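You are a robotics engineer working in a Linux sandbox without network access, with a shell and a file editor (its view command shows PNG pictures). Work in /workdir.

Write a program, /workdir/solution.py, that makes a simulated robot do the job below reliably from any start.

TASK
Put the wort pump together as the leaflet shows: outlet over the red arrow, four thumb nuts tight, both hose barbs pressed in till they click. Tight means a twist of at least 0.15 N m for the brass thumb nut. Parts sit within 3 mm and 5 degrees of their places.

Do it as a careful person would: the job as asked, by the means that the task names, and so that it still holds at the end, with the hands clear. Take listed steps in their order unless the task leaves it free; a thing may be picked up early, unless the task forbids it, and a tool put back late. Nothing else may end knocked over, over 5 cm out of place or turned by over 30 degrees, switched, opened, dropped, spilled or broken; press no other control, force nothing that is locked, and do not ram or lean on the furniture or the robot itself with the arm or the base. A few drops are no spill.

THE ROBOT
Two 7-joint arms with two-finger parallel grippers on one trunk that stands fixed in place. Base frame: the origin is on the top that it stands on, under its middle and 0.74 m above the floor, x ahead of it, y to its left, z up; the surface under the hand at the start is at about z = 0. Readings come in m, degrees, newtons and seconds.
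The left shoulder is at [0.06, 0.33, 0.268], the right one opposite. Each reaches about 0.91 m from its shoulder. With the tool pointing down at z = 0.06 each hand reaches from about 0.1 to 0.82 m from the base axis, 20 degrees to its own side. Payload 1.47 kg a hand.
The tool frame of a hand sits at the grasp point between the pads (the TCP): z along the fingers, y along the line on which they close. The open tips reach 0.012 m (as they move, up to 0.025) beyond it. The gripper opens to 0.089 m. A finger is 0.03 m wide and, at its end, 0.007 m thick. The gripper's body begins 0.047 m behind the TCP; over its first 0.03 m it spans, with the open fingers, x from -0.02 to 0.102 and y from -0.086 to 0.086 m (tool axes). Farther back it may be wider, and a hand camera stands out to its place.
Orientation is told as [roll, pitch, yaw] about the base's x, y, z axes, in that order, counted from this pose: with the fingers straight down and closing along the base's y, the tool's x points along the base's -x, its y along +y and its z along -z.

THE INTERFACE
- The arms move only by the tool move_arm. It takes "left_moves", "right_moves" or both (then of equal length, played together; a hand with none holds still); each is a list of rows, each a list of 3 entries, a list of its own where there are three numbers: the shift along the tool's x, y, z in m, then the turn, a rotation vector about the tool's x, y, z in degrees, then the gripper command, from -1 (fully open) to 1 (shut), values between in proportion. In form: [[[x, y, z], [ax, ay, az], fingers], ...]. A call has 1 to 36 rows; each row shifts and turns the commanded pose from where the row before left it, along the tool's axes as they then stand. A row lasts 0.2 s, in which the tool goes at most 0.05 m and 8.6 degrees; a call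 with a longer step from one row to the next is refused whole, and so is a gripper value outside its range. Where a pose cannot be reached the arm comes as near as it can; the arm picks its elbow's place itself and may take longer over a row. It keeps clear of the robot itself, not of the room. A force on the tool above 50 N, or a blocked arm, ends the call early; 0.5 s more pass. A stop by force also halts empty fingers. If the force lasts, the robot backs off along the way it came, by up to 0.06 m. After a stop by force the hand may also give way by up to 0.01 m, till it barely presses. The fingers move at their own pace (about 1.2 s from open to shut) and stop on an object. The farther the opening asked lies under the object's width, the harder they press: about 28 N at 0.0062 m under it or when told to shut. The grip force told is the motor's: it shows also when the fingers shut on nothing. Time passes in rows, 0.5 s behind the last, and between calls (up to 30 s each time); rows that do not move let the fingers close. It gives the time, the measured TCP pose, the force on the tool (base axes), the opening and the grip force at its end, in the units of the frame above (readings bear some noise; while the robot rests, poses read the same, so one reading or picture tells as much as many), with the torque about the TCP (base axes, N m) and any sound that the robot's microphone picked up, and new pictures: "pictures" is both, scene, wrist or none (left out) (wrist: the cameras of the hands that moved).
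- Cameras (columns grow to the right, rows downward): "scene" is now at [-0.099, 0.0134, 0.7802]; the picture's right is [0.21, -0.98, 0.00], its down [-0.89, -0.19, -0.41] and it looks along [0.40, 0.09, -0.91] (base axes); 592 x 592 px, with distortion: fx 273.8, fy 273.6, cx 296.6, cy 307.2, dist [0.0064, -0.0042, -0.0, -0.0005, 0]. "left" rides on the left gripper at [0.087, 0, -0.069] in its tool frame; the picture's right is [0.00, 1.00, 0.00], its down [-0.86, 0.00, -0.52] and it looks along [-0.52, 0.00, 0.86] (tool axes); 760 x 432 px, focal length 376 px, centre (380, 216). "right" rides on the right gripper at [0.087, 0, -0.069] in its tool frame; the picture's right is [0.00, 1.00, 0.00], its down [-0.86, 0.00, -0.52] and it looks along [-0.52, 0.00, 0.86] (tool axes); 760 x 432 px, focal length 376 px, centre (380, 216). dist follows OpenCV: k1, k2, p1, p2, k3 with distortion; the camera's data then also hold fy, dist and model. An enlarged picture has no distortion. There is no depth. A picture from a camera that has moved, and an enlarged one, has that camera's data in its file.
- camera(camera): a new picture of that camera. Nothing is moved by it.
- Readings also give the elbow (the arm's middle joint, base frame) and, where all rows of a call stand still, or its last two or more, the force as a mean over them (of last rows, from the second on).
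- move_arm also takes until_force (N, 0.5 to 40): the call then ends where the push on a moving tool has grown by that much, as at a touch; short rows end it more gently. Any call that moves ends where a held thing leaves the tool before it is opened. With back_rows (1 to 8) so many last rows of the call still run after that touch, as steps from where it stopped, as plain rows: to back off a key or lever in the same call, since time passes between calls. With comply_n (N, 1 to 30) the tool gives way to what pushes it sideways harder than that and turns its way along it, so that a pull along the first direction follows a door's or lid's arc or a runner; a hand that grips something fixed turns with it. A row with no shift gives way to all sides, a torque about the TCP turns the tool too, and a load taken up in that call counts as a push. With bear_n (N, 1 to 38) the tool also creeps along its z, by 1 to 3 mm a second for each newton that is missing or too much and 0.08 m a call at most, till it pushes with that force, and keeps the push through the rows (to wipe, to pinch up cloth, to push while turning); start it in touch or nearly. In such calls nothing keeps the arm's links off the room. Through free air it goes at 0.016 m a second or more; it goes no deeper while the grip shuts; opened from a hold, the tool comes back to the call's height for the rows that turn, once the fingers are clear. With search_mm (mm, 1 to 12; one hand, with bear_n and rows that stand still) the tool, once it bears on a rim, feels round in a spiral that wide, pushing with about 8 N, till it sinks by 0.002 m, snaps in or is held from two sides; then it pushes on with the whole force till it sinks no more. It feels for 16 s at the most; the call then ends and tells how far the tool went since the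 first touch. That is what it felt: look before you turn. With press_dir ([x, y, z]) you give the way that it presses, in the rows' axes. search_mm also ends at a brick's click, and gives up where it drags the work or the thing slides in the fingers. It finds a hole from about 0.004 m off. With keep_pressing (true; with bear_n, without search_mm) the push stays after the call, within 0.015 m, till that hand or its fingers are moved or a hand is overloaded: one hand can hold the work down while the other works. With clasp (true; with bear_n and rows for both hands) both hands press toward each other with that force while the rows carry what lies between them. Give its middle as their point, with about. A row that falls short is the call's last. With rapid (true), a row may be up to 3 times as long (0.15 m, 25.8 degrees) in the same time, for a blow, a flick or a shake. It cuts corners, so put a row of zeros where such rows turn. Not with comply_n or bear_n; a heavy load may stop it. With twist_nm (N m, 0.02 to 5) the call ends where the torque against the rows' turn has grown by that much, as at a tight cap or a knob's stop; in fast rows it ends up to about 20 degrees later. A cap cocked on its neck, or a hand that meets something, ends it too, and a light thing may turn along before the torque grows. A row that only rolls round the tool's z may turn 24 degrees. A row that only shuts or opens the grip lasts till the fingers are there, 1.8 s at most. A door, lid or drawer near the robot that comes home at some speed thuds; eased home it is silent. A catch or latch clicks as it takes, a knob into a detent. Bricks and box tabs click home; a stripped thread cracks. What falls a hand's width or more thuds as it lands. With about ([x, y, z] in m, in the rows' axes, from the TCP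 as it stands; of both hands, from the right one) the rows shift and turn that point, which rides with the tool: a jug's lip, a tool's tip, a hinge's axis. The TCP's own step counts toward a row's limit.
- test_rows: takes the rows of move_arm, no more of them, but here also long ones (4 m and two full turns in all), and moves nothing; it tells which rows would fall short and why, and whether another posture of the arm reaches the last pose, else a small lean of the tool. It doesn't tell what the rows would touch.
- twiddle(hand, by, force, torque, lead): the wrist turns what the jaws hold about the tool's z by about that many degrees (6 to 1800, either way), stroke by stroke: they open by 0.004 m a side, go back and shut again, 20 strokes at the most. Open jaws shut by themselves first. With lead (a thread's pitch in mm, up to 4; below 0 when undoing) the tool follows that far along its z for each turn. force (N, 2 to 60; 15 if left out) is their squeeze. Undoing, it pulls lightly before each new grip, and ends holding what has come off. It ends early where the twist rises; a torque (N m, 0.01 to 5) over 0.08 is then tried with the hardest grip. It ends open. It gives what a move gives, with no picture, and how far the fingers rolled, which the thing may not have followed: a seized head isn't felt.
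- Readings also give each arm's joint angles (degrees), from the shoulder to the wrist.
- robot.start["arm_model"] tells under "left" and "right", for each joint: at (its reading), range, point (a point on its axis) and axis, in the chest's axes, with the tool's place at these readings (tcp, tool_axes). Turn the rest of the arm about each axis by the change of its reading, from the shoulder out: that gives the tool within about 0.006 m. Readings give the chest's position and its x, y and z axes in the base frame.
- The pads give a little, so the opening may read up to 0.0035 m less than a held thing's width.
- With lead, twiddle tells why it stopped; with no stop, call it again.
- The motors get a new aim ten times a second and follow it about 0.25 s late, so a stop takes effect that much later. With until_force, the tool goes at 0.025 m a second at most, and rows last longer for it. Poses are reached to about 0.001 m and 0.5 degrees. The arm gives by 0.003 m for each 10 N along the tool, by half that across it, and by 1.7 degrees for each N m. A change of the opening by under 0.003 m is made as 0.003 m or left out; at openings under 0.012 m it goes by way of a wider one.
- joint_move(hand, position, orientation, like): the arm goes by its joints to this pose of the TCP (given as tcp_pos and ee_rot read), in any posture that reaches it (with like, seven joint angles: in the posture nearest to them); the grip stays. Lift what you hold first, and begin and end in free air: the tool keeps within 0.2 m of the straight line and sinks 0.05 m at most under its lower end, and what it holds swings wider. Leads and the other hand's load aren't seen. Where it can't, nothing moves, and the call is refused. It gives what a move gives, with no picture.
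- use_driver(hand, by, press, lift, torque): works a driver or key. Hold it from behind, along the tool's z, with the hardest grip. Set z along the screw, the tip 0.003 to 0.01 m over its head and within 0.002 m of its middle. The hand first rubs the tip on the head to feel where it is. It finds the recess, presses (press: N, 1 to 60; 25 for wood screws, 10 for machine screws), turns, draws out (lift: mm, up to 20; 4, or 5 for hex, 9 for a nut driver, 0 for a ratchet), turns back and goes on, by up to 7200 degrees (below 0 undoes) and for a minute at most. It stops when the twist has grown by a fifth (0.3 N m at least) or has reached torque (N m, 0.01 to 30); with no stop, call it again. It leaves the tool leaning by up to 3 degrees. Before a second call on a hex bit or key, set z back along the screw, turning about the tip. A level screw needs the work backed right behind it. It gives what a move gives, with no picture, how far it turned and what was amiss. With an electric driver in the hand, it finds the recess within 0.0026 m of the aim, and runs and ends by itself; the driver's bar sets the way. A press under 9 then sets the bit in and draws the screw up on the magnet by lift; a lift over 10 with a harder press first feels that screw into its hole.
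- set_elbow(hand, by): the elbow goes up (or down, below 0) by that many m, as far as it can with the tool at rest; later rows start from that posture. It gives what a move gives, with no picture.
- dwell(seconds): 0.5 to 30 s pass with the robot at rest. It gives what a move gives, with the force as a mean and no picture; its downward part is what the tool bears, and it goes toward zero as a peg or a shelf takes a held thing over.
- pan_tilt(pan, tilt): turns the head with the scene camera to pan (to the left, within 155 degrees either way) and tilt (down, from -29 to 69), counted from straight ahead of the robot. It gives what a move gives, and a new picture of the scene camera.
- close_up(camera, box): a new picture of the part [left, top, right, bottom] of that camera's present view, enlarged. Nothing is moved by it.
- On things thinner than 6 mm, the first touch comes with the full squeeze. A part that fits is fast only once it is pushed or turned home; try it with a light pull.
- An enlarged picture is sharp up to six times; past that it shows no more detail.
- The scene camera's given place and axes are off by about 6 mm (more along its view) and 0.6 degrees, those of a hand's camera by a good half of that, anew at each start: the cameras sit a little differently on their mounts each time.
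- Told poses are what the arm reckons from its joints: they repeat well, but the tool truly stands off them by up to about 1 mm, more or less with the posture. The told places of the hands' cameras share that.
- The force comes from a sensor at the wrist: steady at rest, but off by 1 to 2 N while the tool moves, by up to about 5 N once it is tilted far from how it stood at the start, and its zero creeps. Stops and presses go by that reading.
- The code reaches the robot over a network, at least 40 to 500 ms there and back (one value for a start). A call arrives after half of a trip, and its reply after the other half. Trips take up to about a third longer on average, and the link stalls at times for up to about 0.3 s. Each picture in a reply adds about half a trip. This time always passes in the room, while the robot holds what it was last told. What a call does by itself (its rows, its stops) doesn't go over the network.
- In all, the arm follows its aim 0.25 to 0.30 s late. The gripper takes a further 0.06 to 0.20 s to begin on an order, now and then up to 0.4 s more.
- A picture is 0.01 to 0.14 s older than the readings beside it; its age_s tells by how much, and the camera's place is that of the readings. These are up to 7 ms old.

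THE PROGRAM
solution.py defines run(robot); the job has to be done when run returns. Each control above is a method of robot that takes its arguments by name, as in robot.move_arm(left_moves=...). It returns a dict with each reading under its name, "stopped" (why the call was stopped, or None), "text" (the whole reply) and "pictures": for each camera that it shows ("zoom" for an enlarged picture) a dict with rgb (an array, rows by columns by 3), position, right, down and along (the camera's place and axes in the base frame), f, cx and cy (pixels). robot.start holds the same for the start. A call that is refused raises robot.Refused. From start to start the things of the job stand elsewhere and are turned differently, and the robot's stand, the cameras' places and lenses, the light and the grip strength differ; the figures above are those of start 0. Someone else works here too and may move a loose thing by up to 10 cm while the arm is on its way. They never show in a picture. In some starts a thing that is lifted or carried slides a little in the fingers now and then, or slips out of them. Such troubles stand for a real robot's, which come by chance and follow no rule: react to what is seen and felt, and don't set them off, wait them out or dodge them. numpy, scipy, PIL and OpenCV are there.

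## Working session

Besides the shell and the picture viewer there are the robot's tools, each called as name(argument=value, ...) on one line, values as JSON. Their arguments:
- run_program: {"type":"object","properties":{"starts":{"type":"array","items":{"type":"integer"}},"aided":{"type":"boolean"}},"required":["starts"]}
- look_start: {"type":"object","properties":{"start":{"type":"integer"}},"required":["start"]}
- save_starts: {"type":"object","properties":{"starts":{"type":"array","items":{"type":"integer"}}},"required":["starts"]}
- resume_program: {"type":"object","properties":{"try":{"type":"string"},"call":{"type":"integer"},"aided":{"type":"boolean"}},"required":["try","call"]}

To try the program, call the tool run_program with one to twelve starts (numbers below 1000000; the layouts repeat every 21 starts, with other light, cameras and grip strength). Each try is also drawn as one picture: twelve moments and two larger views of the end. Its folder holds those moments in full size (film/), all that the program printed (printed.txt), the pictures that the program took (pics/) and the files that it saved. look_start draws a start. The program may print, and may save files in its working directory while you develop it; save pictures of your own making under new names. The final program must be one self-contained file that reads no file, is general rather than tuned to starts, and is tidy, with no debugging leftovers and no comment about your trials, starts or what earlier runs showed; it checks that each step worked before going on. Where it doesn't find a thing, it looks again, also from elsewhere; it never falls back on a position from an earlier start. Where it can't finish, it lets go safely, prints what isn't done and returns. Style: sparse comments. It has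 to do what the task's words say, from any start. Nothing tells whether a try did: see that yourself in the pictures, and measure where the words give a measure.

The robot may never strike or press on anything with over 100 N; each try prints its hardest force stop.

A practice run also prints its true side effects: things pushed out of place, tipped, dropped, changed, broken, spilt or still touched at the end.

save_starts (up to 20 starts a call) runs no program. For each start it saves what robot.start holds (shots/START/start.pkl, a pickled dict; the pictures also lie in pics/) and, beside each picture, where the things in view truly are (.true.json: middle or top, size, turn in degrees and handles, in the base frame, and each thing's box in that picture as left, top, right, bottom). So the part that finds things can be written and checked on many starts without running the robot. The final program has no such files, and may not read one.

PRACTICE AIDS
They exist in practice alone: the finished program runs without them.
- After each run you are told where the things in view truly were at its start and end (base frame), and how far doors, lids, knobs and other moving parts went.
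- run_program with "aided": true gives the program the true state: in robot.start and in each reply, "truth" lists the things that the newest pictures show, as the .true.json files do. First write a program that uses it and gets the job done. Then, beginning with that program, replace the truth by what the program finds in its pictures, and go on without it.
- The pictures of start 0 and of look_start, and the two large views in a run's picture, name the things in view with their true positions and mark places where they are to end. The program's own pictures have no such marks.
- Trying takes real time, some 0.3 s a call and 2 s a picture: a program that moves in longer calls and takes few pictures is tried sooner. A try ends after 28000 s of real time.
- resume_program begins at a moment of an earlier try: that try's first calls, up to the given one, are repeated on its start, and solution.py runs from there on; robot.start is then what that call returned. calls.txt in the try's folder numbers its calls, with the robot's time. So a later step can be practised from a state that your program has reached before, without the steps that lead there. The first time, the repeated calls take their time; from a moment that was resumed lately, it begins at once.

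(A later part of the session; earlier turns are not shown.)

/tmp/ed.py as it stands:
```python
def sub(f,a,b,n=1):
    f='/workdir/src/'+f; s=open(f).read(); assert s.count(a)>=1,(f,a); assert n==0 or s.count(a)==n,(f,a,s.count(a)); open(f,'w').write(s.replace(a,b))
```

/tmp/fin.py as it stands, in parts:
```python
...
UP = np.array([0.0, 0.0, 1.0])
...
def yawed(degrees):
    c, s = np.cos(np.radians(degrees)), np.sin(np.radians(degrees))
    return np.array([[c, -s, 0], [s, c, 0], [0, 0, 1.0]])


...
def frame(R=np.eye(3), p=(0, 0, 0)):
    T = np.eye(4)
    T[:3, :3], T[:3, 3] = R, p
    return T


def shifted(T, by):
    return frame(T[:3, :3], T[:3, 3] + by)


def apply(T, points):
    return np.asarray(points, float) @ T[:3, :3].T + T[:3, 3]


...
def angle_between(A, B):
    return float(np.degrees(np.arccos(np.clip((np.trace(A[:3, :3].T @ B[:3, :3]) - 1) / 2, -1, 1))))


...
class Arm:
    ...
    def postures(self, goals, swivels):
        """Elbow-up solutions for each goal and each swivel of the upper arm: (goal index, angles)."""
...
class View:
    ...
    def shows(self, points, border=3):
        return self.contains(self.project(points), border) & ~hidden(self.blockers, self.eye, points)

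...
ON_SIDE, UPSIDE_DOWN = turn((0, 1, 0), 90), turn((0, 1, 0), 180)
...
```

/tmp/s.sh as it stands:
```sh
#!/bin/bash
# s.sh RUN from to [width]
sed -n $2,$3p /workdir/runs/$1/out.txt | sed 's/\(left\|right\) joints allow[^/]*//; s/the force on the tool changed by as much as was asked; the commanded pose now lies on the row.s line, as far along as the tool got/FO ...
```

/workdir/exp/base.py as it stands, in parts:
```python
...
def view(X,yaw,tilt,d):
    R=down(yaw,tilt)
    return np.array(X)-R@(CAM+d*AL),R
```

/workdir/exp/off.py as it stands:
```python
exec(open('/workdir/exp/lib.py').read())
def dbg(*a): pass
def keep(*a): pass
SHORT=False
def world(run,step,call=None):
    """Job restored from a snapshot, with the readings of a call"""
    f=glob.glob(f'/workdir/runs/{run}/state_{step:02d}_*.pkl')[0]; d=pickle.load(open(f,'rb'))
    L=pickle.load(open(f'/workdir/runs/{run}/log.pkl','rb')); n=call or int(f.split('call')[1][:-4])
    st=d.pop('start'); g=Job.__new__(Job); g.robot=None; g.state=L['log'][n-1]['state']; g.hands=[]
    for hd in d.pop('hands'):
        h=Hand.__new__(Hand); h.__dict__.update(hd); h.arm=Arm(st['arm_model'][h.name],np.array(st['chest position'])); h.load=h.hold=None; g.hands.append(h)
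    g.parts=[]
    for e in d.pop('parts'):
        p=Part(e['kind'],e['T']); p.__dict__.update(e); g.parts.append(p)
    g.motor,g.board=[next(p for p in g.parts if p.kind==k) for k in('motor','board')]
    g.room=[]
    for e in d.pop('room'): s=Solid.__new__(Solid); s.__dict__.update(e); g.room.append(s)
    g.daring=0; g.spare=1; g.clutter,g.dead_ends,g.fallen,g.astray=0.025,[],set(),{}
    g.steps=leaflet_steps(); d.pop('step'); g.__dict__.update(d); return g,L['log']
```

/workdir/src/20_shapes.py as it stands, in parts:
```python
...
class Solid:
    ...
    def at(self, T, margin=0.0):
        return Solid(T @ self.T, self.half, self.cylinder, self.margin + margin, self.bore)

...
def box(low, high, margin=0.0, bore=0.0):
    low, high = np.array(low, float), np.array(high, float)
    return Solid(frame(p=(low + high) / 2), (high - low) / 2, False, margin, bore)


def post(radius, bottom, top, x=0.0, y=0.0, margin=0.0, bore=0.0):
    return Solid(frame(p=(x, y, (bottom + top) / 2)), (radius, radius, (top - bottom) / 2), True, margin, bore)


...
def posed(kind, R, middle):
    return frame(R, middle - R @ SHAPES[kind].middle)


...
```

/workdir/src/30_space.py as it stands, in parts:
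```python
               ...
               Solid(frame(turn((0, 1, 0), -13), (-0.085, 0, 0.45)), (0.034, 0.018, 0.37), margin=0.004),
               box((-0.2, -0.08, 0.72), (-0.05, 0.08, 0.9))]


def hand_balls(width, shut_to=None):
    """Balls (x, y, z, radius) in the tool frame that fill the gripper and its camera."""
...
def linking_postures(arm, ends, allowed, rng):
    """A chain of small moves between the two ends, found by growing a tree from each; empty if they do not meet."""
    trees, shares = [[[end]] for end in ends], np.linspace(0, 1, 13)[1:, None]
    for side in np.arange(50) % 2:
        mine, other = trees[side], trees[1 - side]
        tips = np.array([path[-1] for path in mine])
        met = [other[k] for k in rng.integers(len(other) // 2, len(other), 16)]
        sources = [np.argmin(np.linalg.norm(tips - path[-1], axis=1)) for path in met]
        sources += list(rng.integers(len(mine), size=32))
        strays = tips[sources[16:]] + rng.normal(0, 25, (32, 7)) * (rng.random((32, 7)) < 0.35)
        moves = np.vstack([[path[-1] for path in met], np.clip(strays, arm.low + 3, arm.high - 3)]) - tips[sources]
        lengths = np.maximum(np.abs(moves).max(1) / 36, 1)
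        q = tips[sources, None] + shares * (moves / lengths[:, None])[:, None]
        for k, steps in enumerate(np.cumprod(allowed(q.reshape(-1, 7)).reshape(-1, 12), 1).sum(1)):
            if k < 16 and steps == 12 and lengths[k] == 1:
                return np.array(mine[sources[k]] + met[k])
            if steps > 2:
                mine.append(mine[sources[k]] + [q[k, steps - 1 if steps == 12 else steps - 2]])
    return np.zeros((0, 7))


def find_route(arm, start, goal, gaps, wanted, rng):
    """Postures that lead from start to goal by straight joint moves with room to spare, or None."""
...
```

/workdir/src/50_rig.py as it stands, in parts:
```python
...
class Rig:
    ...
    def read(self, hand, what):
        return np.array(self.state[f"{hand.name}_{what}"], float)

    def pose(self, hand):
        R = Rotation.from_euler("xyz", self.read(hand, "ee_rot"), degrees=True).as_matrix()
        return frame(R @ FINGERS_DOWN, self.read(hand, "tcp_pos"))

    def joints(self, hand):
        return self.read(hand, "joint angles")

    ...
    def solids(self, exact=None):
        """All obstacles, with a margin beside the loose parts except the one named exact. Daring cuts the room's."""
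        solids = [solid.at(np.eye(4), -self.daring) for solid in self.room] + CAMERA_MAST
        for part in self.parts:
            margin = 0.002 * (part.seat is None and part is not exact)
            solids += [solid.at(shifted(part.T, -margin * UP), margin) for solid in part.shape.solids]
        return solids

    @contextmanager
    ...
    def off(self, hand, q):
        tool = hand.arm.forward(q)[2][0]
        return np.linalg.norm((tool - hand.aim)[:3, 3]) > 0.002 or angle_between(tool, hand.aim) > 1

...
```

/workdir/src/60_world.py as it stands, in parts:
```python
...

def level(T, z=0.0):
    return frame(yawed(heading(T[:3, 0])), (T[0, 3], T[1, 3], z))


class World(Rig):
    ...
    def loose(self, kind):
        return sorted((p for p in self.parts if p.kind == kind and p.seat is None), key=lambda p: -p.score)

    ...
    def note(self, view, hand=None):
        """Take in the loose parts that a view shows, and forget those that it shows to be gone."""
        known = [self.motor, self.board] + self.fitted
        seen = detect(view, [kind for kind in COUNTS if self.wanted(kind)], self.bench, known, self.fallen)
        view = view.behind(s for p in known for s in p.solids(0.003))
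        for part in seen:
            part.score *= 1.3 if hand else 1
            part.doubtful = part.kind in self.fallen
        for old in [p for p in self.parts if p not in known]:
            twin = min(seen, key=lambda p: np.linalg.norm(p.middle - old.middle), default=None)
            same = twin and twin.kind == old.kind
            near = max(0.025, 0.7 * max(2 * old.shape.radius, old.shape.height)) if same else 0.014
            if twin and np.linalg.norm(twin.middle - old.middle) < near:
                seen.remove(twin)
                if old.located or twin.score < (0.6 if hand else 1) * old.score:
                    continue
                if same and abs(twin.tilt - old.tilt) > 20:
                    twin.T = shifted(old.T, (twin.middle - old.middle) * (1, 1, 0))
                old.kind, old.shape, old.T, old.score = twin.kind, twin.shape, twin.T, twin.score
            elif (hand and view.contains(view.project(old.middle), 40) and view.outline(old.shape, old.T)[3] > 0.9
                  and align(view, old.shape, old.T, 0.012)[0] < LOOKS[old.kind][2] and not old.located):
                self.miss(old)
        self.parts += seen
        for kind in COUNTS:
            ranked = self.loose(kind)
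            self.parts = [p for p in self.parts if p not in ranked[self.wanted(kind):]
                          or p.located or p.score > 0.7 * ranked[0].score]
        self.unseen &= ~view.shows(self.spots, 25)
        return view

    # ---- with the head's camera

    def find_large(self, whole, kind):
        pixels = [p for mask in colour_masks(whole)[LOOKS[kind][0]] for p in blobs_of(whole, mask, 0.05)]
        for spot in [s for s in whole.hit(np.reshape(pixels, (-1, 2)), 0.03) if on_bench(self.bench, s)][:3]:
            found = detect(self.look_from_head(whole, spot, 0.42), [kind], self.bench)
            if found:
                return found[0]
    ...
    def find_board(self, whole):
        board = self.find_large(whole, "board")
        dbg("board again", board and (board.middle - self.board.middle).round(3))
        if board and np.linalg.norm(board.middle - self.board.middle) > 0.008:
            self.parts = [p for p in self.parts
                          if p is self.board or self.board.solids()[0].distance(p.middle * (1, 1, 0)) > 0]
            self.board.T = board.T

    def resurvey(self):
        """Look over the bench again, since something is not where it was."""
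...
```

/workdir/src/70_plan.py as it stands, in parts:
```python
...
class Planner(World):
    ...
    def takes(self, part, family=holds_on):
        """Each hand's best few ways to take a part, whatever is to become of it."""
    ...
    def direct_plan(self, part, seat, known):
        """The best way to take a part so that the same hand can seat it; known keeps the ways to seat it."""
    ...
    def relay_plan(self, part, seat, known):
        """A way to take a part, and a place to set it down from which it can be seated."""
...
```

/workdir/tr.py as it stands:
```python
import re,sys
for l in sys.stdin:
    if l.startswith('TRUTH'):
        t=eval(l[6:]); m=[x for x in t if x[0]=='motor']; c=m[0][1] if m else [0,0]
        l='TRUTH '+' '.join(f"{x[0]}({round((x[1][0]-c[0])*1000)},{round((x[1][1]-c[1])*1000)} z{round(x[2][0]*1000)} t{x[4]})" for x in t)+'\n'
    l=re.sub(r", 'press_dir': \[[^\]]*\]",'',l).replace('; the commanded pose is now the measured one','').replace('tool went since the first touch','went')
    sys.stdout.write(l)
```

```bash
cd /workdir; python - <<'E'
exec(open('/tmp/ed.py').read())
sub('30_space.py','''               box((-0.2, -0.08, 0.72), (-0.05, 0.08, 0.9))]
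''','''               box((-0.2, -0.08, 0.72), (-0.05, 0.08, 0.9))]
BOARD_RESTS = [*(box((x - 0.004, -0.066, 0.028), (x + 0.004, 0.004, 0.036)) for x in (-0.022, -0.058)),
               *(post(r, 0.028, top, 0.07, y) for y in (0, -0.055) for r, top in ((0.007, 0.036), (0.004, 0.043)))]
''')
sub('50_rig.py','''            solids += [solid.at(shifted(part.T, -margin * UP), margin) for solid in part.shape.solids]
''','''            solids += [solid.at(shifted(part.T, -margin * UP), margin)
                       for solid in part.shape.solids + BOARD_RESTS * (part.kind == "board")]
''')
sub('60_world.py','''

def level(''','''BOARD_SLOTS = np.array([(-0.04, -0.031, 0.039), (0.07, 0, 0.038), (0.07, -0.055, 0.038), (0.07, 0.055, 0.028)])


def level(''')
sub('60_world.py','''        self.unseen &= ~view.shows(self.spots, 25)
        return view
''','''        self.unseen &= ~view.shows(self.spots, 25)
        self.orient_board()
        return view

    def orient_board(self):
        """The parts in the board tell which way round it lies."""
        middles = np.array([part.middle for part in self.parts])
        self.board.T = max((self.board.T @ frame(yawed(yaw)) for yaw in (0, 180)),
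                           key=lambda T: (np.linalg.norm(middles[:, None] - apply(T, BOARD_SLOTS), axis=2) < 0.012).sum())
''')
sub('60_world.py','''            self.board.T = board.T

    def resurvey''','''            self.board.T = board.T @ frame(yawed(180 * (angle_between(board.T, self.board.T) > 90)))

    def resurvey''')
E
cat > /tmp/t18.py <<'E'
exec(open('/workdir/exp/off.py').read())
R=list(BOARD_RESTS)
for s in range(147,159):
    out=[]
    for step in (1,2,4,5):
        g,L=world(f'036_start{s}',step); g.random=np.random.default_rng(0); g.variety=0
        for h in g.hands: h.aim=g.pose(h)
        T=g.board.T; g.orient_board(); st=g.steps[step]; r=[]
        if step==1: out.append(round(angle_between(T,g.board.T)))
        for BOARD_RESTS in ([],R):
            w=[g.direct_plan(p,st.rest,{}) for p in g.loose(st.kind)]
            w=max([x for x in w if x],key=lambda x:x.merit,default=None)
            r.append(w and (round(w.hold.lean),round(float(w.merit),2)))
        out.append(r[0] if r[0]==r[1] else r)
    print(s,out)
E
python /tmp/t18.py
```

```text
147 [180, (25, 1.29), (0, 1.19), (0, 1.4), [(0, 1.43), (0, 1.36)]]
148 [180, (0, 1.43), (0, 1.42), (12, 1.26), [(0, 1.42), (0, 1.37)]]
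149 [180, (0, 1.48), (0, 1.44), (0, 1.44), [(0, 1.43), (0, 1.36)]]
150 [180, (0, 1.47), (0, 1.43), (0, 1.43), [(0, 1.43), (0, 1.36)]]
151 [180, (25, 1.14), (12, 1.11), (25, 1.02), [(0, 1.37), (0, 1.3)]]
152 [180, (0, 1.27), (0, 1.4), (0, 1.4), [(0, 1.42), (0, 1.36)]]
153 [180, (0, 1.36), (0, 1.32), (0, 1.25), [(0, 1.42), (0, 1.35)]]
154 [180, (25, 1.22), (0, 1.18), (12, 1.14), [(0, 1.43), (0, 1.36)]]
155 [180, (0, 1.42), (0, 1.44), (0, 1.33), [(0, 1.43), (0, 1.37)]]
156 [180, (0, 1.3), (0, 1.42), (0, 1.42), [(0, 1.42), (0, 1.36)]]
157 [180, (12, 1.4), (0, 1.36), (12, 1.26), [(0, 1.42), (0, 1.36)]]
158 [180, (25, 1.29), (12, 1.27), (12, 1.21), [(0, 1.43), (0, 1.36)]]
```

```bash
cd /workdir; cat > /tmp/t19.py <<'E'
exec(open('/workdir/exp/off.py').read())
g,L=world('036_start157',16,546); g.random=np.random.default_rng(0); g.variety=0.04
for h in g.hands: h.aim=g.pose(h)
g.board.T=g.board.T@frame(yawed(180))
p=g.loose('red barb')[0]; st=g.steps[16]
p.T=frame(yawed(-67.9)@ON_SIDE,(0.186,-0.0769,0.039)); p.located=True
t=time.time(); k={}
print(g.direct_plan(p,st.rest,k),time.time()-t)
w=g.takes(p); print([(x.hand.name,round(x.hold.lean),x.hold.width,round(x.merit,2)) for x in w],time.time()-t)
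r=g.relay_plan(p,st.rest,k); print(r and (r[0].hand.name,r[0].hold.width,r[1][:3,3]),time.time()-t)
# centred between the rails
for y in (-0.031,-0.045,-0.015):
  for yaw in (90,-90,70):
    p.T=g.board.T@posed('red barb',yawed(yaw)@ON_SIDE,np.array([-0.04,y,0.039]))
    w=g.takes(p); print(y,yaw,[(x.hand.name,round(x.hold.lean),x.hold.width,round(x.merit,2)) for x in w][:3])
E
python /tmp/t19.py
```

```text
None 0.9767448902130127
[('left', 90, 0.013, np.float64(0.57)), ('left', 78, 0.013, np.float64(0.56)), ('left', 90, 0.013, np.float64(0.54)), ('right', 90, 0.013, np.float64(0.52)), ('right', 114, 0.013, np.float64(0.52)), ('right', 114, 0.013, np.float64(0.52))] 31.578917264938354
('left', 0.013, array([0.39527913, 0.03196961, 0.011     ])) 74.67569756507874
-0.031 90 [('left', 90, 0.045, np.float64(-0.36)), ('left', 90, 0.045, np.float64(-0.44)), ('left', 90, 0.045, np.float64(-0.46))]
-0.031 -90 [('left', 90, 0.045, np.float64(-0.35)), ('left', 90, 0.045, np.float64(-0.44)), ('left', 90, 0.045, np.float64(-0.46))]
-0.031 70 [('left', 66, 0.013, np.float64(0.48)), ('left', 90, 0.013, np.float64(0.47)), ('left', 78, 0.013, np.float64(0.45))]
-0.045 90 [('left', 90, 0.045, np.float64(-0.4)), ('left', 90, 0.045, np.float64(-0.44)), ('left', 90, 0.045, np.float64(-0.48))]
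-0.045 -90 [('left', 90, 0.045, np.float64(-0.4)), ('left', 90, 0.045, np.float64(-0.41)), ('left', 90, 0.045, np.float64(-0.53))]
-0.045 70 [('left', 90, 0.045, np.float64(0.5)), ('left', 78, 0.013, np.float64(0.49)), ('left', 90, 0.013, np.float64(0.48))]
-0.015 90 [('left', 90, 0.045, np.float64(-0.39)), ('left', 90, 0.045, np.float64(-0.41)), ('left', 90, 0.045, np.float64(-0.45))]
-0.015 -90 [('left', 90, 0.045, np.float64(-0.35)), ('left', 90, 0.045, np.float64(-0.41)), ('left', 90, 0.045, np.float64(-0.43))]
-0.015 70 [('left', 90, 0.045, np.float64(0.52)), ('left', 78, 0.013, np.float64(0.5)), ('left', 90, 0.045, np.float64(0.5))]
```

```bash
cd /workdir; /tmp/s.sh 036_start153 572 690 200
```

```text
=== step 13 nut real 1297
plan nut [-0.097 -0.037  0.008] 0 right lean 40 merit 0.96 False
SETBACK no free way for the right arm 
plan nut [0.026 0.229 0.008] 0 right lean 25 merit 0.87 False
   422 joint r [0.1179, 0.0084, 0.1915] [3.9, -3.3, 113.2] F [-0.2, 0.1, -0.1] w 0.0317 0.1  
   REFUSED joint_move it found no way there; nothing moved
   423 joint r [0.0936, 0.1171, 0.1394] [-0.9, -10.5, 118.8] F [0.2, 0.0, -0.1] w 0.0317 0.1  
   REFUSED joint_move it found no way there; nothing moved
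   424 joint r [0.0672, 0.1658, 0.1147] [-1.1, -16.8, 120.5] F [-0.1, 0.3, 0.1] w 0.0317 0.2  
   REFUSED joint_move it found no way there; nothing moved
SETBACK the right arm refused a move: it found no way there; nothing moved 
plan nut [-0.097 -0.037  0.008] 0 right lean 40 merit 0.92 False
   425 joint r [0.1433, 0.0787, 0.2178] [-0.9, -17.0, 120.3] F [0.0, -0.1, -0.1] w 0.0317 0.0  
   426 joint r [0.2546, -0.2782, 0.4554] [-0.1, -0.2, 74.9] F [-0.1, 0.2, -0.5] w 0.0317 0.0  
   427 joint l [0.2337, 0.2294, 0.4549] [0.0, 0.0, 164.5] F [0.2, 0.8, -0.2] w 0.0275 0.0  
SETBACK no free way for the right arm 
plan nut [0.026 0.229 0.008] 0 left lean 40 merit 0.95 False
   428 joint l [0.0947, 0.1246, 0.4029] [-4.1, 9.6, 176.9] F [0.7, 0.9, 0.3] w 0.0275 0.1  
   429 joint l [-0.0621, 0.1564, 0.3435] [11.9, 18.3, -167.1] F [0.6, 0.8, 0.3] w 0.0275 0.1  
   430 joint l [-0.0087, 0.2095, 0.0784] [0.0, 40.1, -149.8] F [0.0, 1.1, 1.0] w 0.0275 0.1  
   432 move_ l [-0.0088, 0.2096, 0.0782] [0.0, 40.0, -150.0] F [0.0, 1.2, 0.7] w 0.0324 0.2  
measure nut 0.62 [0.0257 0.228  0.    ] 0.0
   434 move_ l [0.0023, 0.2145, 0.0633] [-0.1, 40.1, -150.0] F [-0.2, 1.3, 0.8] w 0.0324 0.0  
   435 move_ l [0.0195, 0.2242, 0.0405] [0.0, 40.0, -150.0] F [-0.5, 1.2, 0.3] w 0.0324 0.0 {uf7} 
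   436 move_ l [0.0192, 0.2242, 0.034] [-0.1, 40.1, -150.0] F [0.1, 1.1, 0.7] w 0.0324 0.1 {uf7} 
   437 move_ l [0.0191, 0.2242, 0.0341] [-0.1, 40.0, -150.0] F [0.2, 1.3, 1.1] w 0.0223 28.2  
   438 move_ l [0.0191, 0.2246, 0.04] [0.0, 40.0, -150.0] F [-0.2, 1.1, 0.2] w 0.0223 28.1 {uf14} 
   439 move_ l [-0.0094, 0.2083, 0.0781] [0.0, 40.0, -150.0] F [-0.1, 1.1, 0.2] w 0.0223 27.9  
   440 move_ l [-0.1386, 0.1803, 0.3962] [14.8, -6.1, -126.5] F [1.1, 0.6, -0.5] w 0.0223 27.2  
   441 joint l [-0.1389, 0.1798, 0.3962] [14.5, -6.4, -126.5] F [1.1, 0.3, -0.2] w 0.0223 28.1  
   442 move_ l [0.1401, 0.1985, 0.4227] [21.5, 7.9, -89.5] F [0.5, 1.0, 0.2] w 0.0223 27.8  
   443 joint l [0.1398, 0.1977, 0.423] [21.4, 8.1, -89.7] F [0.3, 0.9, 0.1] w 0.0223 27.9  
   444 move_ l [0.1582, 0.1547, 0.2349] [0.1, 40.5, -117.1] F [-0.2, 1.0, 0.5] w 0.0223 27.7  
   445 joint l [0.1581, 0.1547, 0.2353] [0.1, 40.4, -117.0] F [-0.1, 1.0, 0.5] w 0.0223 27.9  
in hand nut 0.78 0.75 shift [ 3.7  0.3 -5.2] [-0.2  0.2 -0.9] turn [0. 0. 0.] [-0.  -1.4  0. ]
pump 0.65 0.66 [-0.8 -1.3  0.3] 0.3
   448 move_ l [0.1581, 0.1541, 0.1691] [-0.4, 40.2, -117.3] F [-0.1, 1.1, 0.8] w 0.0223 27.7 {uf7} 
   449 move_ l [0.1582, 0.1543, 0.16] [-0.4, 40.2, -117.3] F [-0.4, 1.6, 1.6] w 0.0223 27.9 {uf6} / stopped in row 4 (left hand): FORCE
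lowered nut [-0.1 -0.1 -0.2] drop 0.0
   450 move_ l [0.1582, 0.1543, 0.16] [-0.3, 40.2, -117.2] F [-0.3, 1.1, 0.9] w 0.0275 0.1  
   451 move_ l [0.1584, 0.154, 0.2] [-0.3, 40.1, -117.2] F [-0.2, 1.0, 0.7] w 0.0275 0.1  
   452 move_ l [0.1575, 0.1545, 0.2302] [-0.3, 40.1, -117.3] F [-0.1, 1.5, 0.6] w 0.0275 0.0  
pump 0.73 0.6 [0.6 0.6 0.2] 0.3
confirm nut [0.78, 0.84, 0.85, 0.84, 0.83, 0.81, 0.74, 0.68]
screw right 144 0.81 [ 78.  11.   0. 117.  -0.  53.  18.] [ 90.  11. -12. 117.   3.  53. 160.]
   454 move_ r [0.2546, -0.2778, 0.4556] [0.0, 0.1, 75.1] F [0.0, 0.1, -0.4] w 0.0317 0.0  
   455 joint l [0.2541, 0.2784, 0.4553] [0.1, 0.0, -74.8] F [0.8, 1.0, 0.4] w 0.0275 0.0  
   456 joint r [0.1616, 0.161, 0.2281] [0.0, -0.3, -119.8] F [0.0, -0.1, -0.2] w 0.0317 0.1  
pump 0.81 0.64 [-0.2 -0.3 -0. ] 0.55
   458 move_ r [0.1623, 0.1611, 0.1788] [0.0, -0.1, -119.9] F [0.1, 0.1, -0.2] w 0.0317 0.0  
   459 move_ r [0.1621, 0.1616, 0.1529] [-0.1, -0.1, -119.9] F [0.0, 0.1, 0.0] w 0.0317 0.0 {uf7} 
   460 test_rows  every row is in reach
   461 move_ r [0.1616, 0.162, 0.1531] [-0.1, -0.1, -119.9] F [-1.7, 1.4, -0.2] w 0.022 27.7  
   462 move_ r [0.1616, 0.1618, 0.1526] [-0.1, -0.2, 96.3] F [-3.1, 1.9, -0.2] w 0.022 28.2 {'twist_nm': 0.12} 
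stroke 144 False [-3.1  1.9 -0.2] 0.02
   463 move_ r [0.1622, 0.1615, 0.1522] [-0.1, -0.2, 96.2] F [0.0, 0.0, -0.1] w 0.0311 0.0  
   464 move_ r [0.1621, 0.1613, 0.1931] [-0.1, -0.2, 96.2] F [0.0, 0.1, -0.4] w 0.0311 0.0  
   465 move_ r [0.1623, 0.1613, 0.2224] [-0.1, -0.2, 96.2] F [-0.2, 0.0, -0.5] w 0.0311 0.0  
TRUTH motor(0,0 z0 t0) housing(-10,-11 z66 t0) shaft(0,0 z69 t0) washer(0,0 z78 t0) impeller(1,0 z83 t0) washer(0,-1 z106 t0) seal(0,0 z106 t0) cover(0,0 z112 t0) sleeve(48,2 z94 t0) nut(-48,-3 z126 t
=== step 14 nut real 1548
plan nut [-0.097 -0.037  0.008] 0 right lean 40 merit 0.99 False
   466 joint l [0.2546, 0.3827, 0.4552] [-0.2, -0.2, -45.9] F [0.6, 0.9, 0.4] w 0.0275 0.0  
   467 joint l [0.2547, 0.3824, 0.4551] [-0.1, -0.1, -47.3] F [0.8, 0.8, 0.3] w 0.0275 0.0  
SETBACK no free way for the right arm 
plan nut [-0.097 -0.037  0.008] 0 right lean 40 merit 0.97 False
   468 joint l [0.2546, 0.2776, 0.455] [0.1, -0.1, -78.4] F [0.6, 0.9, 0.3] w 0.0275 0.1  
   469 joint l [0.2341, 0.2291, 0.4559] [0.0, 0.2, -93.6] F [0.6, 0.8, 0.6] w 0.0275 0.0  
SETBACK no free way for the right arm 
plan nut [-0.097 -0.037  0.008] 0 right lean 40 merit 0.62 False
   470 joint l [0.2344, 0.2294, 0.4557] [-0.1, 0.1, -95.5] F [0.9, 1.3, 0.4] w 0.0275 0.1  
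   471 joint l [0.2343, 0.2293, 0.4557] [0.0, 0.1, -97.3] F [1.0, 1.1, 0.2] w 0.0275 0.0  
SETBACK no free way for the right arm 
plan nut [-0.097 -0.037  0.008] 0 right lean 40 merit 0.57 False
   472 joint l [0.2344, 0.2294, 0.4556] [-0.1, 0.1, -98.6] F [0.9, 1.2, 0.2] w 0.0275 0.2  
   473 joint l [0.2344, 0.2294, 0.4555] [0.0, 0.1, -100.4] F [0.6, 1.4, 0.1] w 0.0275 0.1  
SETBACK no free way for the right arm 
plan nut [-0.097 -0.037  0.008] 0 right lean 47 merit 0.18 False
   474 joint l [0.2344, 0.2294, 0.4555] [0.0, 0.1, -101.6] F [0.7, 1.3, 0.2] w 0.0275 0.0  
   475 joint l [0.2344, 0.2294, 0.4554] [-0.1, 0.1, -102.9] F [0.5, 1.3, 0.3] w 0.0275 0.0  
SETBACK no free way for the right arm 
plan nut [-0.097 -0.037  0.008] 0 right lean 40 merit 0.37 False
   476 joint l [0.2346, 0.2294, 0.4553] [-0.1, 0.1, -104.7] F [0.5, 1.3, 0.5] w 0.0275 0.0  
   477 joint r [0.1394, -0.1387, 0.1327] [-2.2, 23.4, 136.2] F [-0.3, -0.5, -0.4] w 0.0311 0.1  
   478 joint r [0.0694, -0.1213, 0.1026] [0.7, 36.2, -160.0] F [0.8, -1.6, -0.2] w 0.0311 0.1  
   479 joint r [-0.0657, -0.1309, 0.0821] [-7.8, 24.8, -150.4] F [0.6, -0.9, -0.3] w 0.0311 0.1  
   480 joint r [-0.1177, -0.0711, 0.0785] [0.1, 39.9, -120.0] F [1.1, -1.5, -0.2] w 0.0311 0.0  
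   482 move_ r [-0.1176, -0.0711, 0.0787] [0.0, 39.9, -120.1] F [1.1, -1.4, -0.2] w 0.0311 0.3  
measure nut 0.67 [-0.0984 -0.038   0.    ] 0.0
   484 move_ r [-0.1122, -0.0606, 0.0629] [0.0, 39.9, -120.2] F [0.9, -1.4, 0.1] w 0.0311 0.0  
   485 move_ r [-0.1023, -0.044, 0.0402] [0.0, 39.9, -120.1] F [1.0, -1.5, -0.2] w 0.0311 0.0 {uf7} 
   486 move_ r [-0.1022, -0.0445, 0.0345] [-0.1, 39.9, -120.1] F [1.0, -1.5, -0.1] w 0.0311 0.0 {uf7} 
   487 move_ r [-0.1022, -0.0445, 0.0346] [-0.1, 39.9, -120.1] F [0.9, -1.5, 0.1] w 0.0223 28.0  
   488 move_ r [-0.1021, -0.0446, 0.0401] [0.0, 39.9, -120.1] F [1.1, -1.4, -0.4] w 0.0223 28.0 {uf14} 
   489 move_ r [-0.1181, -0.0728, 0.0782] [-0.1, 39.9, -120.1] F [1.0, -1.3, -0.5] w 0.0223 27.6  
   490 joint l [0.2019, 0.1877, 0.4555] [0.1, 0.3, -121.1] F [0.6, 1.1, 0.3] w 0.0275 0.0  
SETBACK no free way for the right arm 
   491 move_ r [0.0089, -0.1557, 0.1116] [21.3, 46.8, -118.4] F [1.0, -2.2, -0.3] w 0.0223 28.0  
   492 joint r [0.0084, -0.1556, 0.1119] [21.1, 46.8, -118.4] F [0.8, -2.2, -0.2] w 0.0223 27.7  
   493 move_ r [0.154, -0.1226, 0.0781] [51.5, 24.3, -95.2] F [0.3, -2.4, 0.3] w 0.0223 27.6  
   494 joint r [0.1542, -0.1227, 0.078] [51.6, 24.3, -95.2] F [0.3, -2.4, 0.0] w 0.0223 27.6  
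   495 move_ r [0.2958, -0.1119, 0.1229] [9.4, 33.4, 154.3] F [-0.6, -1.0, -0.6] w 0.0223 27.5  
   496 joint r [0.2954, -0.1117, 0.1234] [9.4, 33.4, 154.4] F [-0.7, -0.9, -0.7] w 0.0223 28.0  
   497 move_ r [0.2501, 0.1661, 0.2364] [0.2, 40.1, -176.8] F [-0.1, -1.4, -0.4] w 0.0223 28.4  
in hand nut 0.62 0.6 shift [ 3.6  0.4 -2.9] [ 0.4  0.2 -0.1] turn [0. 0. 0.] [-0.   0.1  0. ]
   499 move_ r [0.1423, 0.102, 0.2531] [-5.2, 21.9, 170.3] F [0.3, -1.0, -0.5] w 0.0223 28.3  
   500 move_ r [0.169, 0.1257, 0.2751] [-4.4, 21.9, 167.6] F [0.2, -1.0, -0.8] w 0.0223 27.6  
   501 joint r [0.1687, 0.1255, 0.2752] [-4.6, 21.9, 167.6] F [0.2, -1.0, -0.5] w 0.0223 27.9  
   502 move_ r [0.1414, 0.166, 0.2664] [0.1, 39.9, -177.2] F [0.5, -1.5, -0.2] w 0.0223 27.8  
   503 joint r [0.1407, 0.1659, 0.2664] [0.0, 39.8, -177.2] F [0.3, -1.7, -0.5] w 0.0223 27.9  
```

```bash
cd /workdir; cat > /tmp/t20.py <<'E'
exec(open('/workdir/exp/off.py').read())
np.set_printoptions(linewidth=200,suppress=True)
g,L=world('036_start153',14,469); g.random=np.random.default_rng(0); g.variety=0
for h in g.hands: h.aim=g.pose(h)
p=g.loose('nut')[0]; st=g.steps[14]
w=g.direct_plan(p,st.rest,{}); h=w.hand; print(h.name,w.postures.round(),g.joints(h).round())
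gaps=g.gaps(h); print(gaps(np.array([g.joints(h),w.postures[0]])).round(3))
for room in (0.025,0.015,0.008):
    r=[];t=time.time()
    for i in range(5): r.append(find_route(h.arm,g.joints(h),w.postures[0],gaps,room,g.random))
    print(room,[x and len(x) for x in r],round((time.time()-t)/5,1))
E
python /tmp/t20.py; sed -i 's/np.arange(50) % 2/np.arange(200) % 2/' src/30_space.py; python /tmp/t20.py
```

```text
right [[145. -10.   0. 161. -63.  46. 138.]
 [140.   1.  -3. 159. -79.  40. 148.]] [ 77.   6.   1. 110.  -0.  63. 162.]
[[0.072 0.006 0.34  0.055 0.2   0.026 0.302 0.172]
 [0.032 0.354 0.121 0.008 0.099 0.242 0.146 0.026]]
0.025 [5, None, 4, None, None] 7.0
0.015 [3, None, None, None, None] 6.7
0.008 [None, None, None, 4, 6] 7.0
right [[145. -10.   0. 161. -63.  46. 138.]
 [140.   1.  -3. 159. -79.  40. 148.]] [ 77.   6.   1. 110.  -0.  63. 162.]
[[0.072 0.006 0.34  0.055 0.2   0.026 0.302 0.172]
 [0.032 0.354 0.121 0.008 0.099 0.242 0.146 0.026]]
0.025 [5, 6, 4, 4, 5] 12.1
0.015 [4, 7, 6, None, 5] 9.2
0.008 [4, 4, 5, 5, 4] 8.1
```

```bash
cd /workdir; /tmp/s.sh 036_start158 657 806 175 | grep -v "^   [0-9]* joint" | head -120
```

```text
=== step 15 blue barb real 1532
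plan blue barb [ 0.205 -0.221  0.011] 90 left lean 45 merit 0.7 False
   483 move_ l [0.1777, -0.2025, 0.0838] [0.0, 44.9, 146.2] F [0.0, -1.3, -0.3] w 0.0316 0.0  
measure blue barb 0.84 [ 0.2239 -0.2341  0.011 ] 146.2
   485 move_ l [0.1903, -0.2114, 0.07] [-0.1, 44.9, 146.3] F [-0.2, -1.6, -0.4] w 0.0316 0.1  
   486 move_ l [0.2075, -0.223, 0.0484] [0.0, 44.9, 146.2] F [-0.3, -1.3, -0.2] w 0.0316 0.0 {uf7} 
   487 move_ l [0.2073, -0.223, 0.0309] [0.0, 44.9, 146.2] F [-0.3, -1.3, -0.3] w 0.0316 0.1 {uf7} 
   488 move_ l [0.2072, -0.2229, 0.0307] [0.0, 44.9, 146.2] F [-0.2, -1.3, -0.1] w 0.0216 28.1  
   489 move_ l [0.2073, -0.2224, 0.0482] [0.0, 44.9, 146.2] F [0.1, -1.3, -0.5] w 0.0216 28.0 {uf14} 
   490 move_ l [0.1778, -0.2032, 0.084] [0.0, 44.9, 146.2] F [0.1, -1.1, -0.5] w 0.0216 28.2  
   491 move_ l [0.3359, -0.0384, 0.2229] [16.1, 31.0, -140.1] F [-0.2, -1.3, -0.2] w 0.0216 27.6  
   493 move_ l [0.27, 0.0866, 0.295] [-1.3, -1.6, -100.1] F [-0.2, -1.3, -0.5] w 0.0216 28.0  
   495 move_ l [0.2791, 0.0875, 0.2715] [-14.6, -6.6, -128.8] F [-0.1, -1.2, -0.1] w 0.0216 28.4  
   497 move_ l [0.2902, 0.088, 0.2474] [-18.2, -25.0, -154.9] F [-0.2, -1.3, -0.4] w 0.0216 27.4  
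   498 move_ l [0.3014, 0.0899, 0.2248] [-0.3, -45.2, 171.2] F [-0.3, -1.2, -0.3] w 0.0216 28.0  
in hand blue barb 0.85 0.85 shift [ 1.2 -0.2 -0.6] [ 0.2 -0.1  0. ] turn [0. 0. 0.] [-0.2 -0.4 -0. ]
   500 move_ l [0.4118, 0.0897, 0.2544] [-0.4, -45.2, 171.4] F [0.0, -1.0, -0.7] w 0.0216 27.8  
pump 0.67 0.65 [ 1.  -0.8 -1.2] 0.39
   503 move_ l [0.3007, 0.0905, 0.2242] [-0.4, -45.2, 171.3] F [-0.1, -1.3, -0.4] w 0.0216 28.1  
   505 move_ l [0.302, 0.0893, 0.1631] [0.0, -44.7, 171.0] F [-0.4, -1.1, 0.2] w 0.0216 28.0 {uf7} 
   506 move_ l [0.3021, 0.0893, 0.1585] [0.0, -44.6, 171.1] F [0.2, -1.0, -0.5] w 0.0216 27.5 {uf6} / stopped in row 4 (left hand): FORCE
lowered blue barb [ 0.3 -0.1  9.5] drop 0.0
   507 move_ l [0.3024, 0.0894, 0.1583] [0.0, -44.7, 171.0] F [0.1, -0.5, 0.5] w 0.0216 28.2 {uf6} / stopped in row 2 (left hand): FORCE
lowered blue barb [ 0.6 -0.   9.3] drop 0.0
   508 move_ l [0.3016, 0.0894, 0.1578] [0.1, -45.0, 170.7] F [-0.9, 0.3, 8.8] w 0.0216 27.9 {'bear_n': 6, 'search_mm': 3} / the left went: [-0.0012, 0.0004, -0.0004]
lowered blue barb [-0.2 -0.   8.8] drop 0.0
   509 move_ l [0.3016, 0.0894, 0.1578] [0.1, -45.0, 170.7] F [0.3, -1.3, 0.5] w 0.0216 27.8  
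   510 move_ l [0.3016, 0.0897, 0.158] [0.3, -44.9, 171.1] F [0.6, -3.7, -0.3] w 0.0216 28.3 {uf6} 
   511 move_ l [0.3017, 0.0897, 0.1579] [0.1, -45.0, 171.2] F [0.3, -1.8, -0.1] w 0.0216 27.5 {uf6} / stopped in row 2 (left hand): FORCE
lowered blue barb [-0.1  0.3  8.9] drop 0.0
   512 move_ l [0.302, 0.089, 0.1574] [-0.4, -45.8, 170.3] F [3.1, -2.6, 4.8] w 0.0216 27.7 {'bear_n': 6, 'search_mm': 3} / the left went: [0.0004, -0.0007, -0.0005]
lowered blue barb [ 0.2 -0.4  8.4] drop 0.0
   513 move_ l [0.3009, 0.089, 0.1585] [-0.5, -45.8, 170.4] F [2.9, -3.0, 0.2] w 0.0216 28.0  
   514 move_ l [0.3006, 0.0894, 0.1588] [-0.1, -44.8, 170.9] F [2.4, -2.5, 2.6] w 0.0216 27.8 {uf6} 
   515 move_ l [0.3007, 0.0893, 0.1586] [-0.2, -44.8, 171.0] F [2.5, -1.0, 0.5] w 0.0216 28.0 {uf6} / stopped in row 3 (left hand): FORCE
lowered blue barb [-1.1 -0.1  9.6] drop 0.0
   516 move_ l [0.3042, 0.0899, 0.1572] [0.7, -46.3, 171.7] F [-0.8, 0.2, 4.9] w 0.0216 28.1 {'bear_n': 6, 'search_mm': 3} / the left went: [0.0035, 0.0003, -0.0015]
lowered blue barb [2.4 0.5 8.2] drop 0.0
   517 move_ l [0.3041, 0.0901, 0.158] [0.6, -46.1, 171.8] F [0.0, -1.3, -0.2] w 0.0216 28.1  
   518 move_ l [0.3019, 0.0903, 0.1586] [-0.6, -44.9, 171.7] F [2.1, -1.3, 2.1] w 0.0216 27.7 {uf6} 
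   519 move_ l [0.3006, 0.0905, 0.2224] [-0.5, -44.9, 171.7] F [-0.1, -1.3, -0.6] w 0.0216 27.8 {uf12} 
SETBACK the blue barb does not go down to its seat 
   520 move_ l [0.3001, 0.0847, 0.2237] [-0.2, -44.7, 156.1] F [0.1, -1.1, -0.6] w 0.0216 28.3  
in hand blue barb 0.81 0.82 shift [ 1.3  0.4 -1.1] [ 0.2  0.2 -0.1] turn [0. 0. 0.] [ 0.1 -1.6 -0. ]
   522 move_ l [0.4104, 0.0842, 0.2538] [-0.5, -44.8, 156.5] F [0.5, -1.6, -1.0] w 0.0216 27.9  
pump 0.64 0.6 [ 0.1 -0.2 -0. ] 0.07
   524 move_ l [0.3002, 0.0853, 0.223] [-0.1, -44.6, 155.7] F [-0.1, -0.8, -0.2] w 0.0216 27.8  
   525 move_ l [0.3001, 0.0839, 0.1625] [-0.2, -44.7, 155.7] F [0.0, -1.1, -0.2] w 0.0216 28.0 {uf7} 
   526 move_ l [0.3008, 0.0842, 0.1596] [-0.2, -44.7, 155.8] F [0.1, -1.1, -0.2] w 0.0216 28.5 {uf6} / stopped in row 4 (left hand): FORCE
lowered blue barb [ 0.4 -0.4 10.7] drop 0.0
   527 move_ l [0.3008, 0.0841, 0.1596] [-0.2, -44.7, 155.8] F [0.0, -1.2, 0.1] w 0.0216 28.1 {uf6} / stopped in row 2 (left hand): FORCE
lowered blue barb [ 0.4 -0.5 10.7] drop 0.0
   528 move_ l [0.3011, 0.0828, 0.1579] [-1.2, -45.1, 157.2] F [0.3, -0.7, -0.1] w 0.0216 28.0 {'bear_n': 6, 'search_mm': 3} / the left went: [0.0002, -0.0013, -0.0017] / stop
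lowered blue barb [ 0.7 -1.8  9. ] drop 0.0
   529 move_ l [0.3011, 0.083, 0.1578] [-0.7, -45.0, 156.7] F [-0.2, -0.7, 0.0] w 0.0216 27.4 {uf6} / stopped in row 3 (left hand): FORCE
lowered blue barb [ 0.7 -1.6  8.9] drop 0.0
   530 move_ l [0.3009, 0.0844, 0.1576] [0.3, -44.6, 155.0] F [2.6, -3.4, -1.1] w 0.0216 28.0 {'bear_n': 6, 'search_mm': 3} / the left went: [-0.0002, 0.0017, -0.0001]
lowered blue barb [ 0.5 -0.2  8.7] drop 0.0
   531 move_ l [0.3003, 0.0854, 0.1602] [0.3, -44.5, 155.0] F [2.1, -2.5, -1.2] w 0.0216 28.3  
   532 move_ l [0.2999, 0.0852, 0.1605] [0.0, -45.0, 155.7] F [3.3, -3.5, -0.2] w 0.0216 27.7 {uf6} 
   533 move_ l [0.3003, 0.0842, 0.1579] [-0.2, -44.7, 155.8] F [2.9, -3.4, -1.5] w 0.0216 27.9 {uf6} / stopped in row 4 (left hand): FORCE
lowered blue barb [-0.1 -0.4  9. ] drop 0.0
   534 move_ l [0.3019, 0.0836, 0.1566] [-0.8, -46.5, 155.3] F [2.0, 0.1, 4.8] w 0.0216 28.0 {'bear_n': 6, 'search_mm': 3} / the left went: [0.0016, -0.0004, -0.0011]
lowered blue barb [ 1.5 -1.   7.7] drop 0.0
   535 move_ l [0.3011, 0.0835, 0.1574] [-0.7, -46.5, 155.4] F [0.5, -1.5, -1.9] w 0.0216 27.8  
   536 move_ l [0.3006, 0.084, 0.1579] [-0.4, -45.1, 156.0] F [2.5, -2.8, -1.3] w 0.0216 27.8 {uf6} 
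   537 move_ l [0.3007, 0.084, 0.1577] [-0.4, -45.1, 156.1] F [2.4, -3.0, -0.8] w 0.0216 28.2 {uf6} / stopped in row 3 (left hand): FORCE
lowered blue barb [ 0.3 -0.6  8.8] drop 0.0
   538 move_ l [0.3022, 0.0818, 0.1563] [-1.8, -46.7, 156.8] F [6.1, 3.4, 4.2] w 0.0216 28.5 {'bear_n': 6, 'search_mm': 3} / the left went: [0.0013, -0.002, -0.0009]
lowered blue barb [ 1.8 -2.8  7.4] drop 0.0
   539 move_ l [0.3011, 0.0822, 0.1577] [-1.6, -46.0, 156.7] F [5.9, 1.9, -0.2] w 0.0216 28.2  
   540 move_ l [0.3002, 0.0836, 0.1587] [0.2, -44.6, 155.4] F [8.1, 0.3, 1.2] w 0.0216 27.8 {uf6} 
   541 move_ l [0.2952, 0.0842, 0.2219] [0.5, -44.9, 155.2] F [0.0, -1.3, -0.3] w 0.0216 27.8 {uf12} 
SETBACK the blue barb does not go down to its seat 
   542 move_ l [0.348, 0.0888, 0.2105] [-31.2, -16.8, -174.1] F [-0.3, -1.4, -0.1] w 0.0216 27.8  
   543 move_ l [0.4048, 0.0648, 0.2283] [-30.2, 19.4, -160.7] F [-0.4, -1.0, 0.0] w 0.0216 27.6  
   545 move_ l [0.446, 0.0066, 0.2704] [0.2, 45.1, -134.7] F [-0.3, -1.0, -0.3] w 0.0216 28.2  
   547 move_ l [0.334, -0.002, 0.1047] [0.1, 45.1, -135.2] F [-0.3, -1.1, -0.2] w 0.0216 28.4  
   548 move_ l [0.3345, -0.0017, 0.0549] [0.2, 45.1, -135.1] F [-0.5, -1.2, -0.3] w 0.0216 28.1  
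   549 move_ l [0.3342, -0.002, 0.0312] [0.1, 45.1, -135.1] F [-0.3, -0.9, 0.6] w 0.0216 27.8 {uf4} / stopped in row 11 (left hand): FORCE
   550 move_ l [0.3341, -0.002, 0.0311] [0.1, 45.1, -135.1] F [-0.4, -1.1, -0.1] w 0.0272 0.1  
   551 move_ l [0.3342, -0.0013, 0.0713] [0.2, 45.0, -135.1] F [-0.2, -1.1, -0.3] w 0.0272 0.0  
   552 move_ l [0.3342, -0.0014, 0.1015] [0.2, 45.0, -135.2] F [-0.4, -1.0, -0.2] w 0.0272 0.0  
plan blue barb [ 0.333 -0.003  0.011] 90 left lean 35 merit 1.48 False
   556 move_ l [0.2971, -0.0388, 0.0756] [0.2, 55.1, -135.0] F [-0.4, -1.1, -0.3] w 0.0324 0.1  
measure blue barb 0.78 [0.3479 0.0119 0.011 ] -135.1
   558 move_ l [0.3079, -0.0281, 0.064] [0.3, 55.1, -135.0] F [-0.5, -1.2, -0.3] w 0.0324 0.1  
   559 move_ l [0.3256, -0.0107, 0.0466] [0.2, 55.1, -135.0] F [-0.3, -1.0, -0.4] w 0.0324 0.0 {uf7} 
   560 move_ l [0.3254, -0.0108, 0.0284] [0.2, 55.1, -135.1] F [-0.2, -1.4, -0.1] w 0.0324 0.1 {uf7} 
   561 move_ l [0.3254, -0.0109, 0.0285] [0.2, 55.1, -135.1] F [-0.4, -1.2, -0.1] w 0.0216 27.8  
   562 move_ l [0.3254, -0.0107, 0.0462] [0.2, 55.1, -135.1] F [-0.4, -1.4, -0.4] w 0.0216 28.1 {uf14} 
   563 move_ l [0.2968, -0.0392, 0.0757] [0.1, 55.1, -135.1] F [-0.5, -1.1, -0.4] w 0.0216 28.0  
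   565 move_ l [0.2637, -0.1131, 0.2891] [-2.8, -2.7, -106.7] F [-0.1, -1.2, -0.3] w 0.0216 28.1  
   566 move_ l [0.3037, 0.0112, 0.2557] [-12.0, -15.3, -123.8] F [-0.3, -1.1, -0.3] w 0.0216 27.8  
   568 move_ l [0.2967, 0.1025, 0.2352] [0.0, -35.0, -143.7] F [0.0, -1.5, -0.5] w 0.0216 28.1  
in hand blue barb 0.8 0.83 shift [ 0.7 -0.2  0.2] [ 0.3 -0.1  0.2] turn [0. 0. 0.] [0.1 0.7 0. ]
pump 0.66 0.56 [-0.   1.7  1.3] 0.27
   572 move_ l [0.2968, 0.1044, 0.1756] [-0.1, -35.0, -143.7] F [0.0, -1.4, -0.4] w 0.0216 27.4 {uf7} 
   573 move_ l [0.2972, 0.1041, 0.1722] [-0.1, -34.9, -143.7] F [-0.3, -1.3, 0.5] w 0.0216 28.3 {uf6} / stopped in row 4 (left hand): FORCE
lowered blue barb [ 0.4 -0.1 10. ] drop 0.0
   574 move_ l [0.2971, 0.1041, 0.1721] [-0.1, -34.9, -143.7] F [-0.3, -1.3, 0.3] w 0.0216 28.1 {uf6} / stopped in row 2 (left hand): FORCE
lowered blue barb [ 0.3 -0.1  9.9] drop 0.0
   575 move_ l [0.2953, 0.104, 0.162] [0.5, -35.6, -143.9] F [0.8, -2.0, 0.8] w 0.0216 27.9 {'bear_n': 6, 'search_mm': 3} / the left went: [-0.0017, 0.0001, -0.0098] / stopped
lowered blue barb [-1.5 -0.2 -0.2] drop 0.0
   576 move_ l [0.2953, 0.104, 0.1619] [0.5, -35.6, -143.9] F [0.2, -1.4, -0.1] w 0.0276 0.2  
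   577 move_ l [0.2954, 0.1038, 0.202] [0.6, -35.5, -143.9] F [0.1, -1.3, -0.3] w 0.0276 0.1  
   578 move_ l [0.2953, 0.1037, 0.2318] [0.6, -35.5, -143.9] F [0.1, -1.3, -0.2] w 0.0276 0.1  
pump 0.63 0.53 [-0.6 -0.3 -0.1] 0.1
confirm blue barb [0.58, 0.45, 0.11, 0.09, 0.16, 0.1, 0.09, 0.08]
   580 move_ r [0.2548, -0.2782, 0.4554] [0.2, 0.1, 81.3] F [-0.6, -0.3, 0.5] w 0.0 20.3  
pump 0.78 0.49 [ 0.1 -0.6  0.4] 0.66
   584 move_ r [0.2822, 0.0918, 0.2303] [-0.1, -0.1, 165.0] F [-0.4, -0.1, 0.5] w 0.0 20.3  
   585 move_ r [0.2823, 0.0922, 0.2173] [-0.1, 0.0, 165.0] F [-0.4, -0.3, 0.6] w 0.0 20.2  
   586 move_ r [0.2824, 0.0922, 0.1988] [-0.1, -0.1, 165.0] F [-0.8, 0.0, 1.2] w 0.0 20.6 {uf4} / stopped in row 9 (right hand): FORCE
   587 move_ r [0.2831, 0.0934, 0.1974] [-0.4, 0.0, 165.0] F [-5.1, -9.0, 24.4] w 0.0 21.9 {'bear_n': 24} / heard: snap
press 24 [ 1.   1.1 -7.6] 1
   588 move_ r [0.2831, 0.0935, 0.1974] [-0.4, 0.0, 165.0] F [-5.0, -8.9, 24.4] w 0.0 22.6  
   589 move_ r [0.2823, 0.0922, 0.2237] [-0.2, 0.0, 165.0] F [-0.6, -0.3, 0.0] w 0.0 20.7  
   590 move_ r [0.2816, 0.0923, 0.2535] [-0.2, 0.0, 165.0] F [-0.1, 0.3, 0.2] w 0.0 20.2  
   591 move_ r [0.2816, 0.0925, 0.2539] [-0.2, 0.0, 165.0] F [-0.4, 0.0, 0.4] w 0.0308 0.1  
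```

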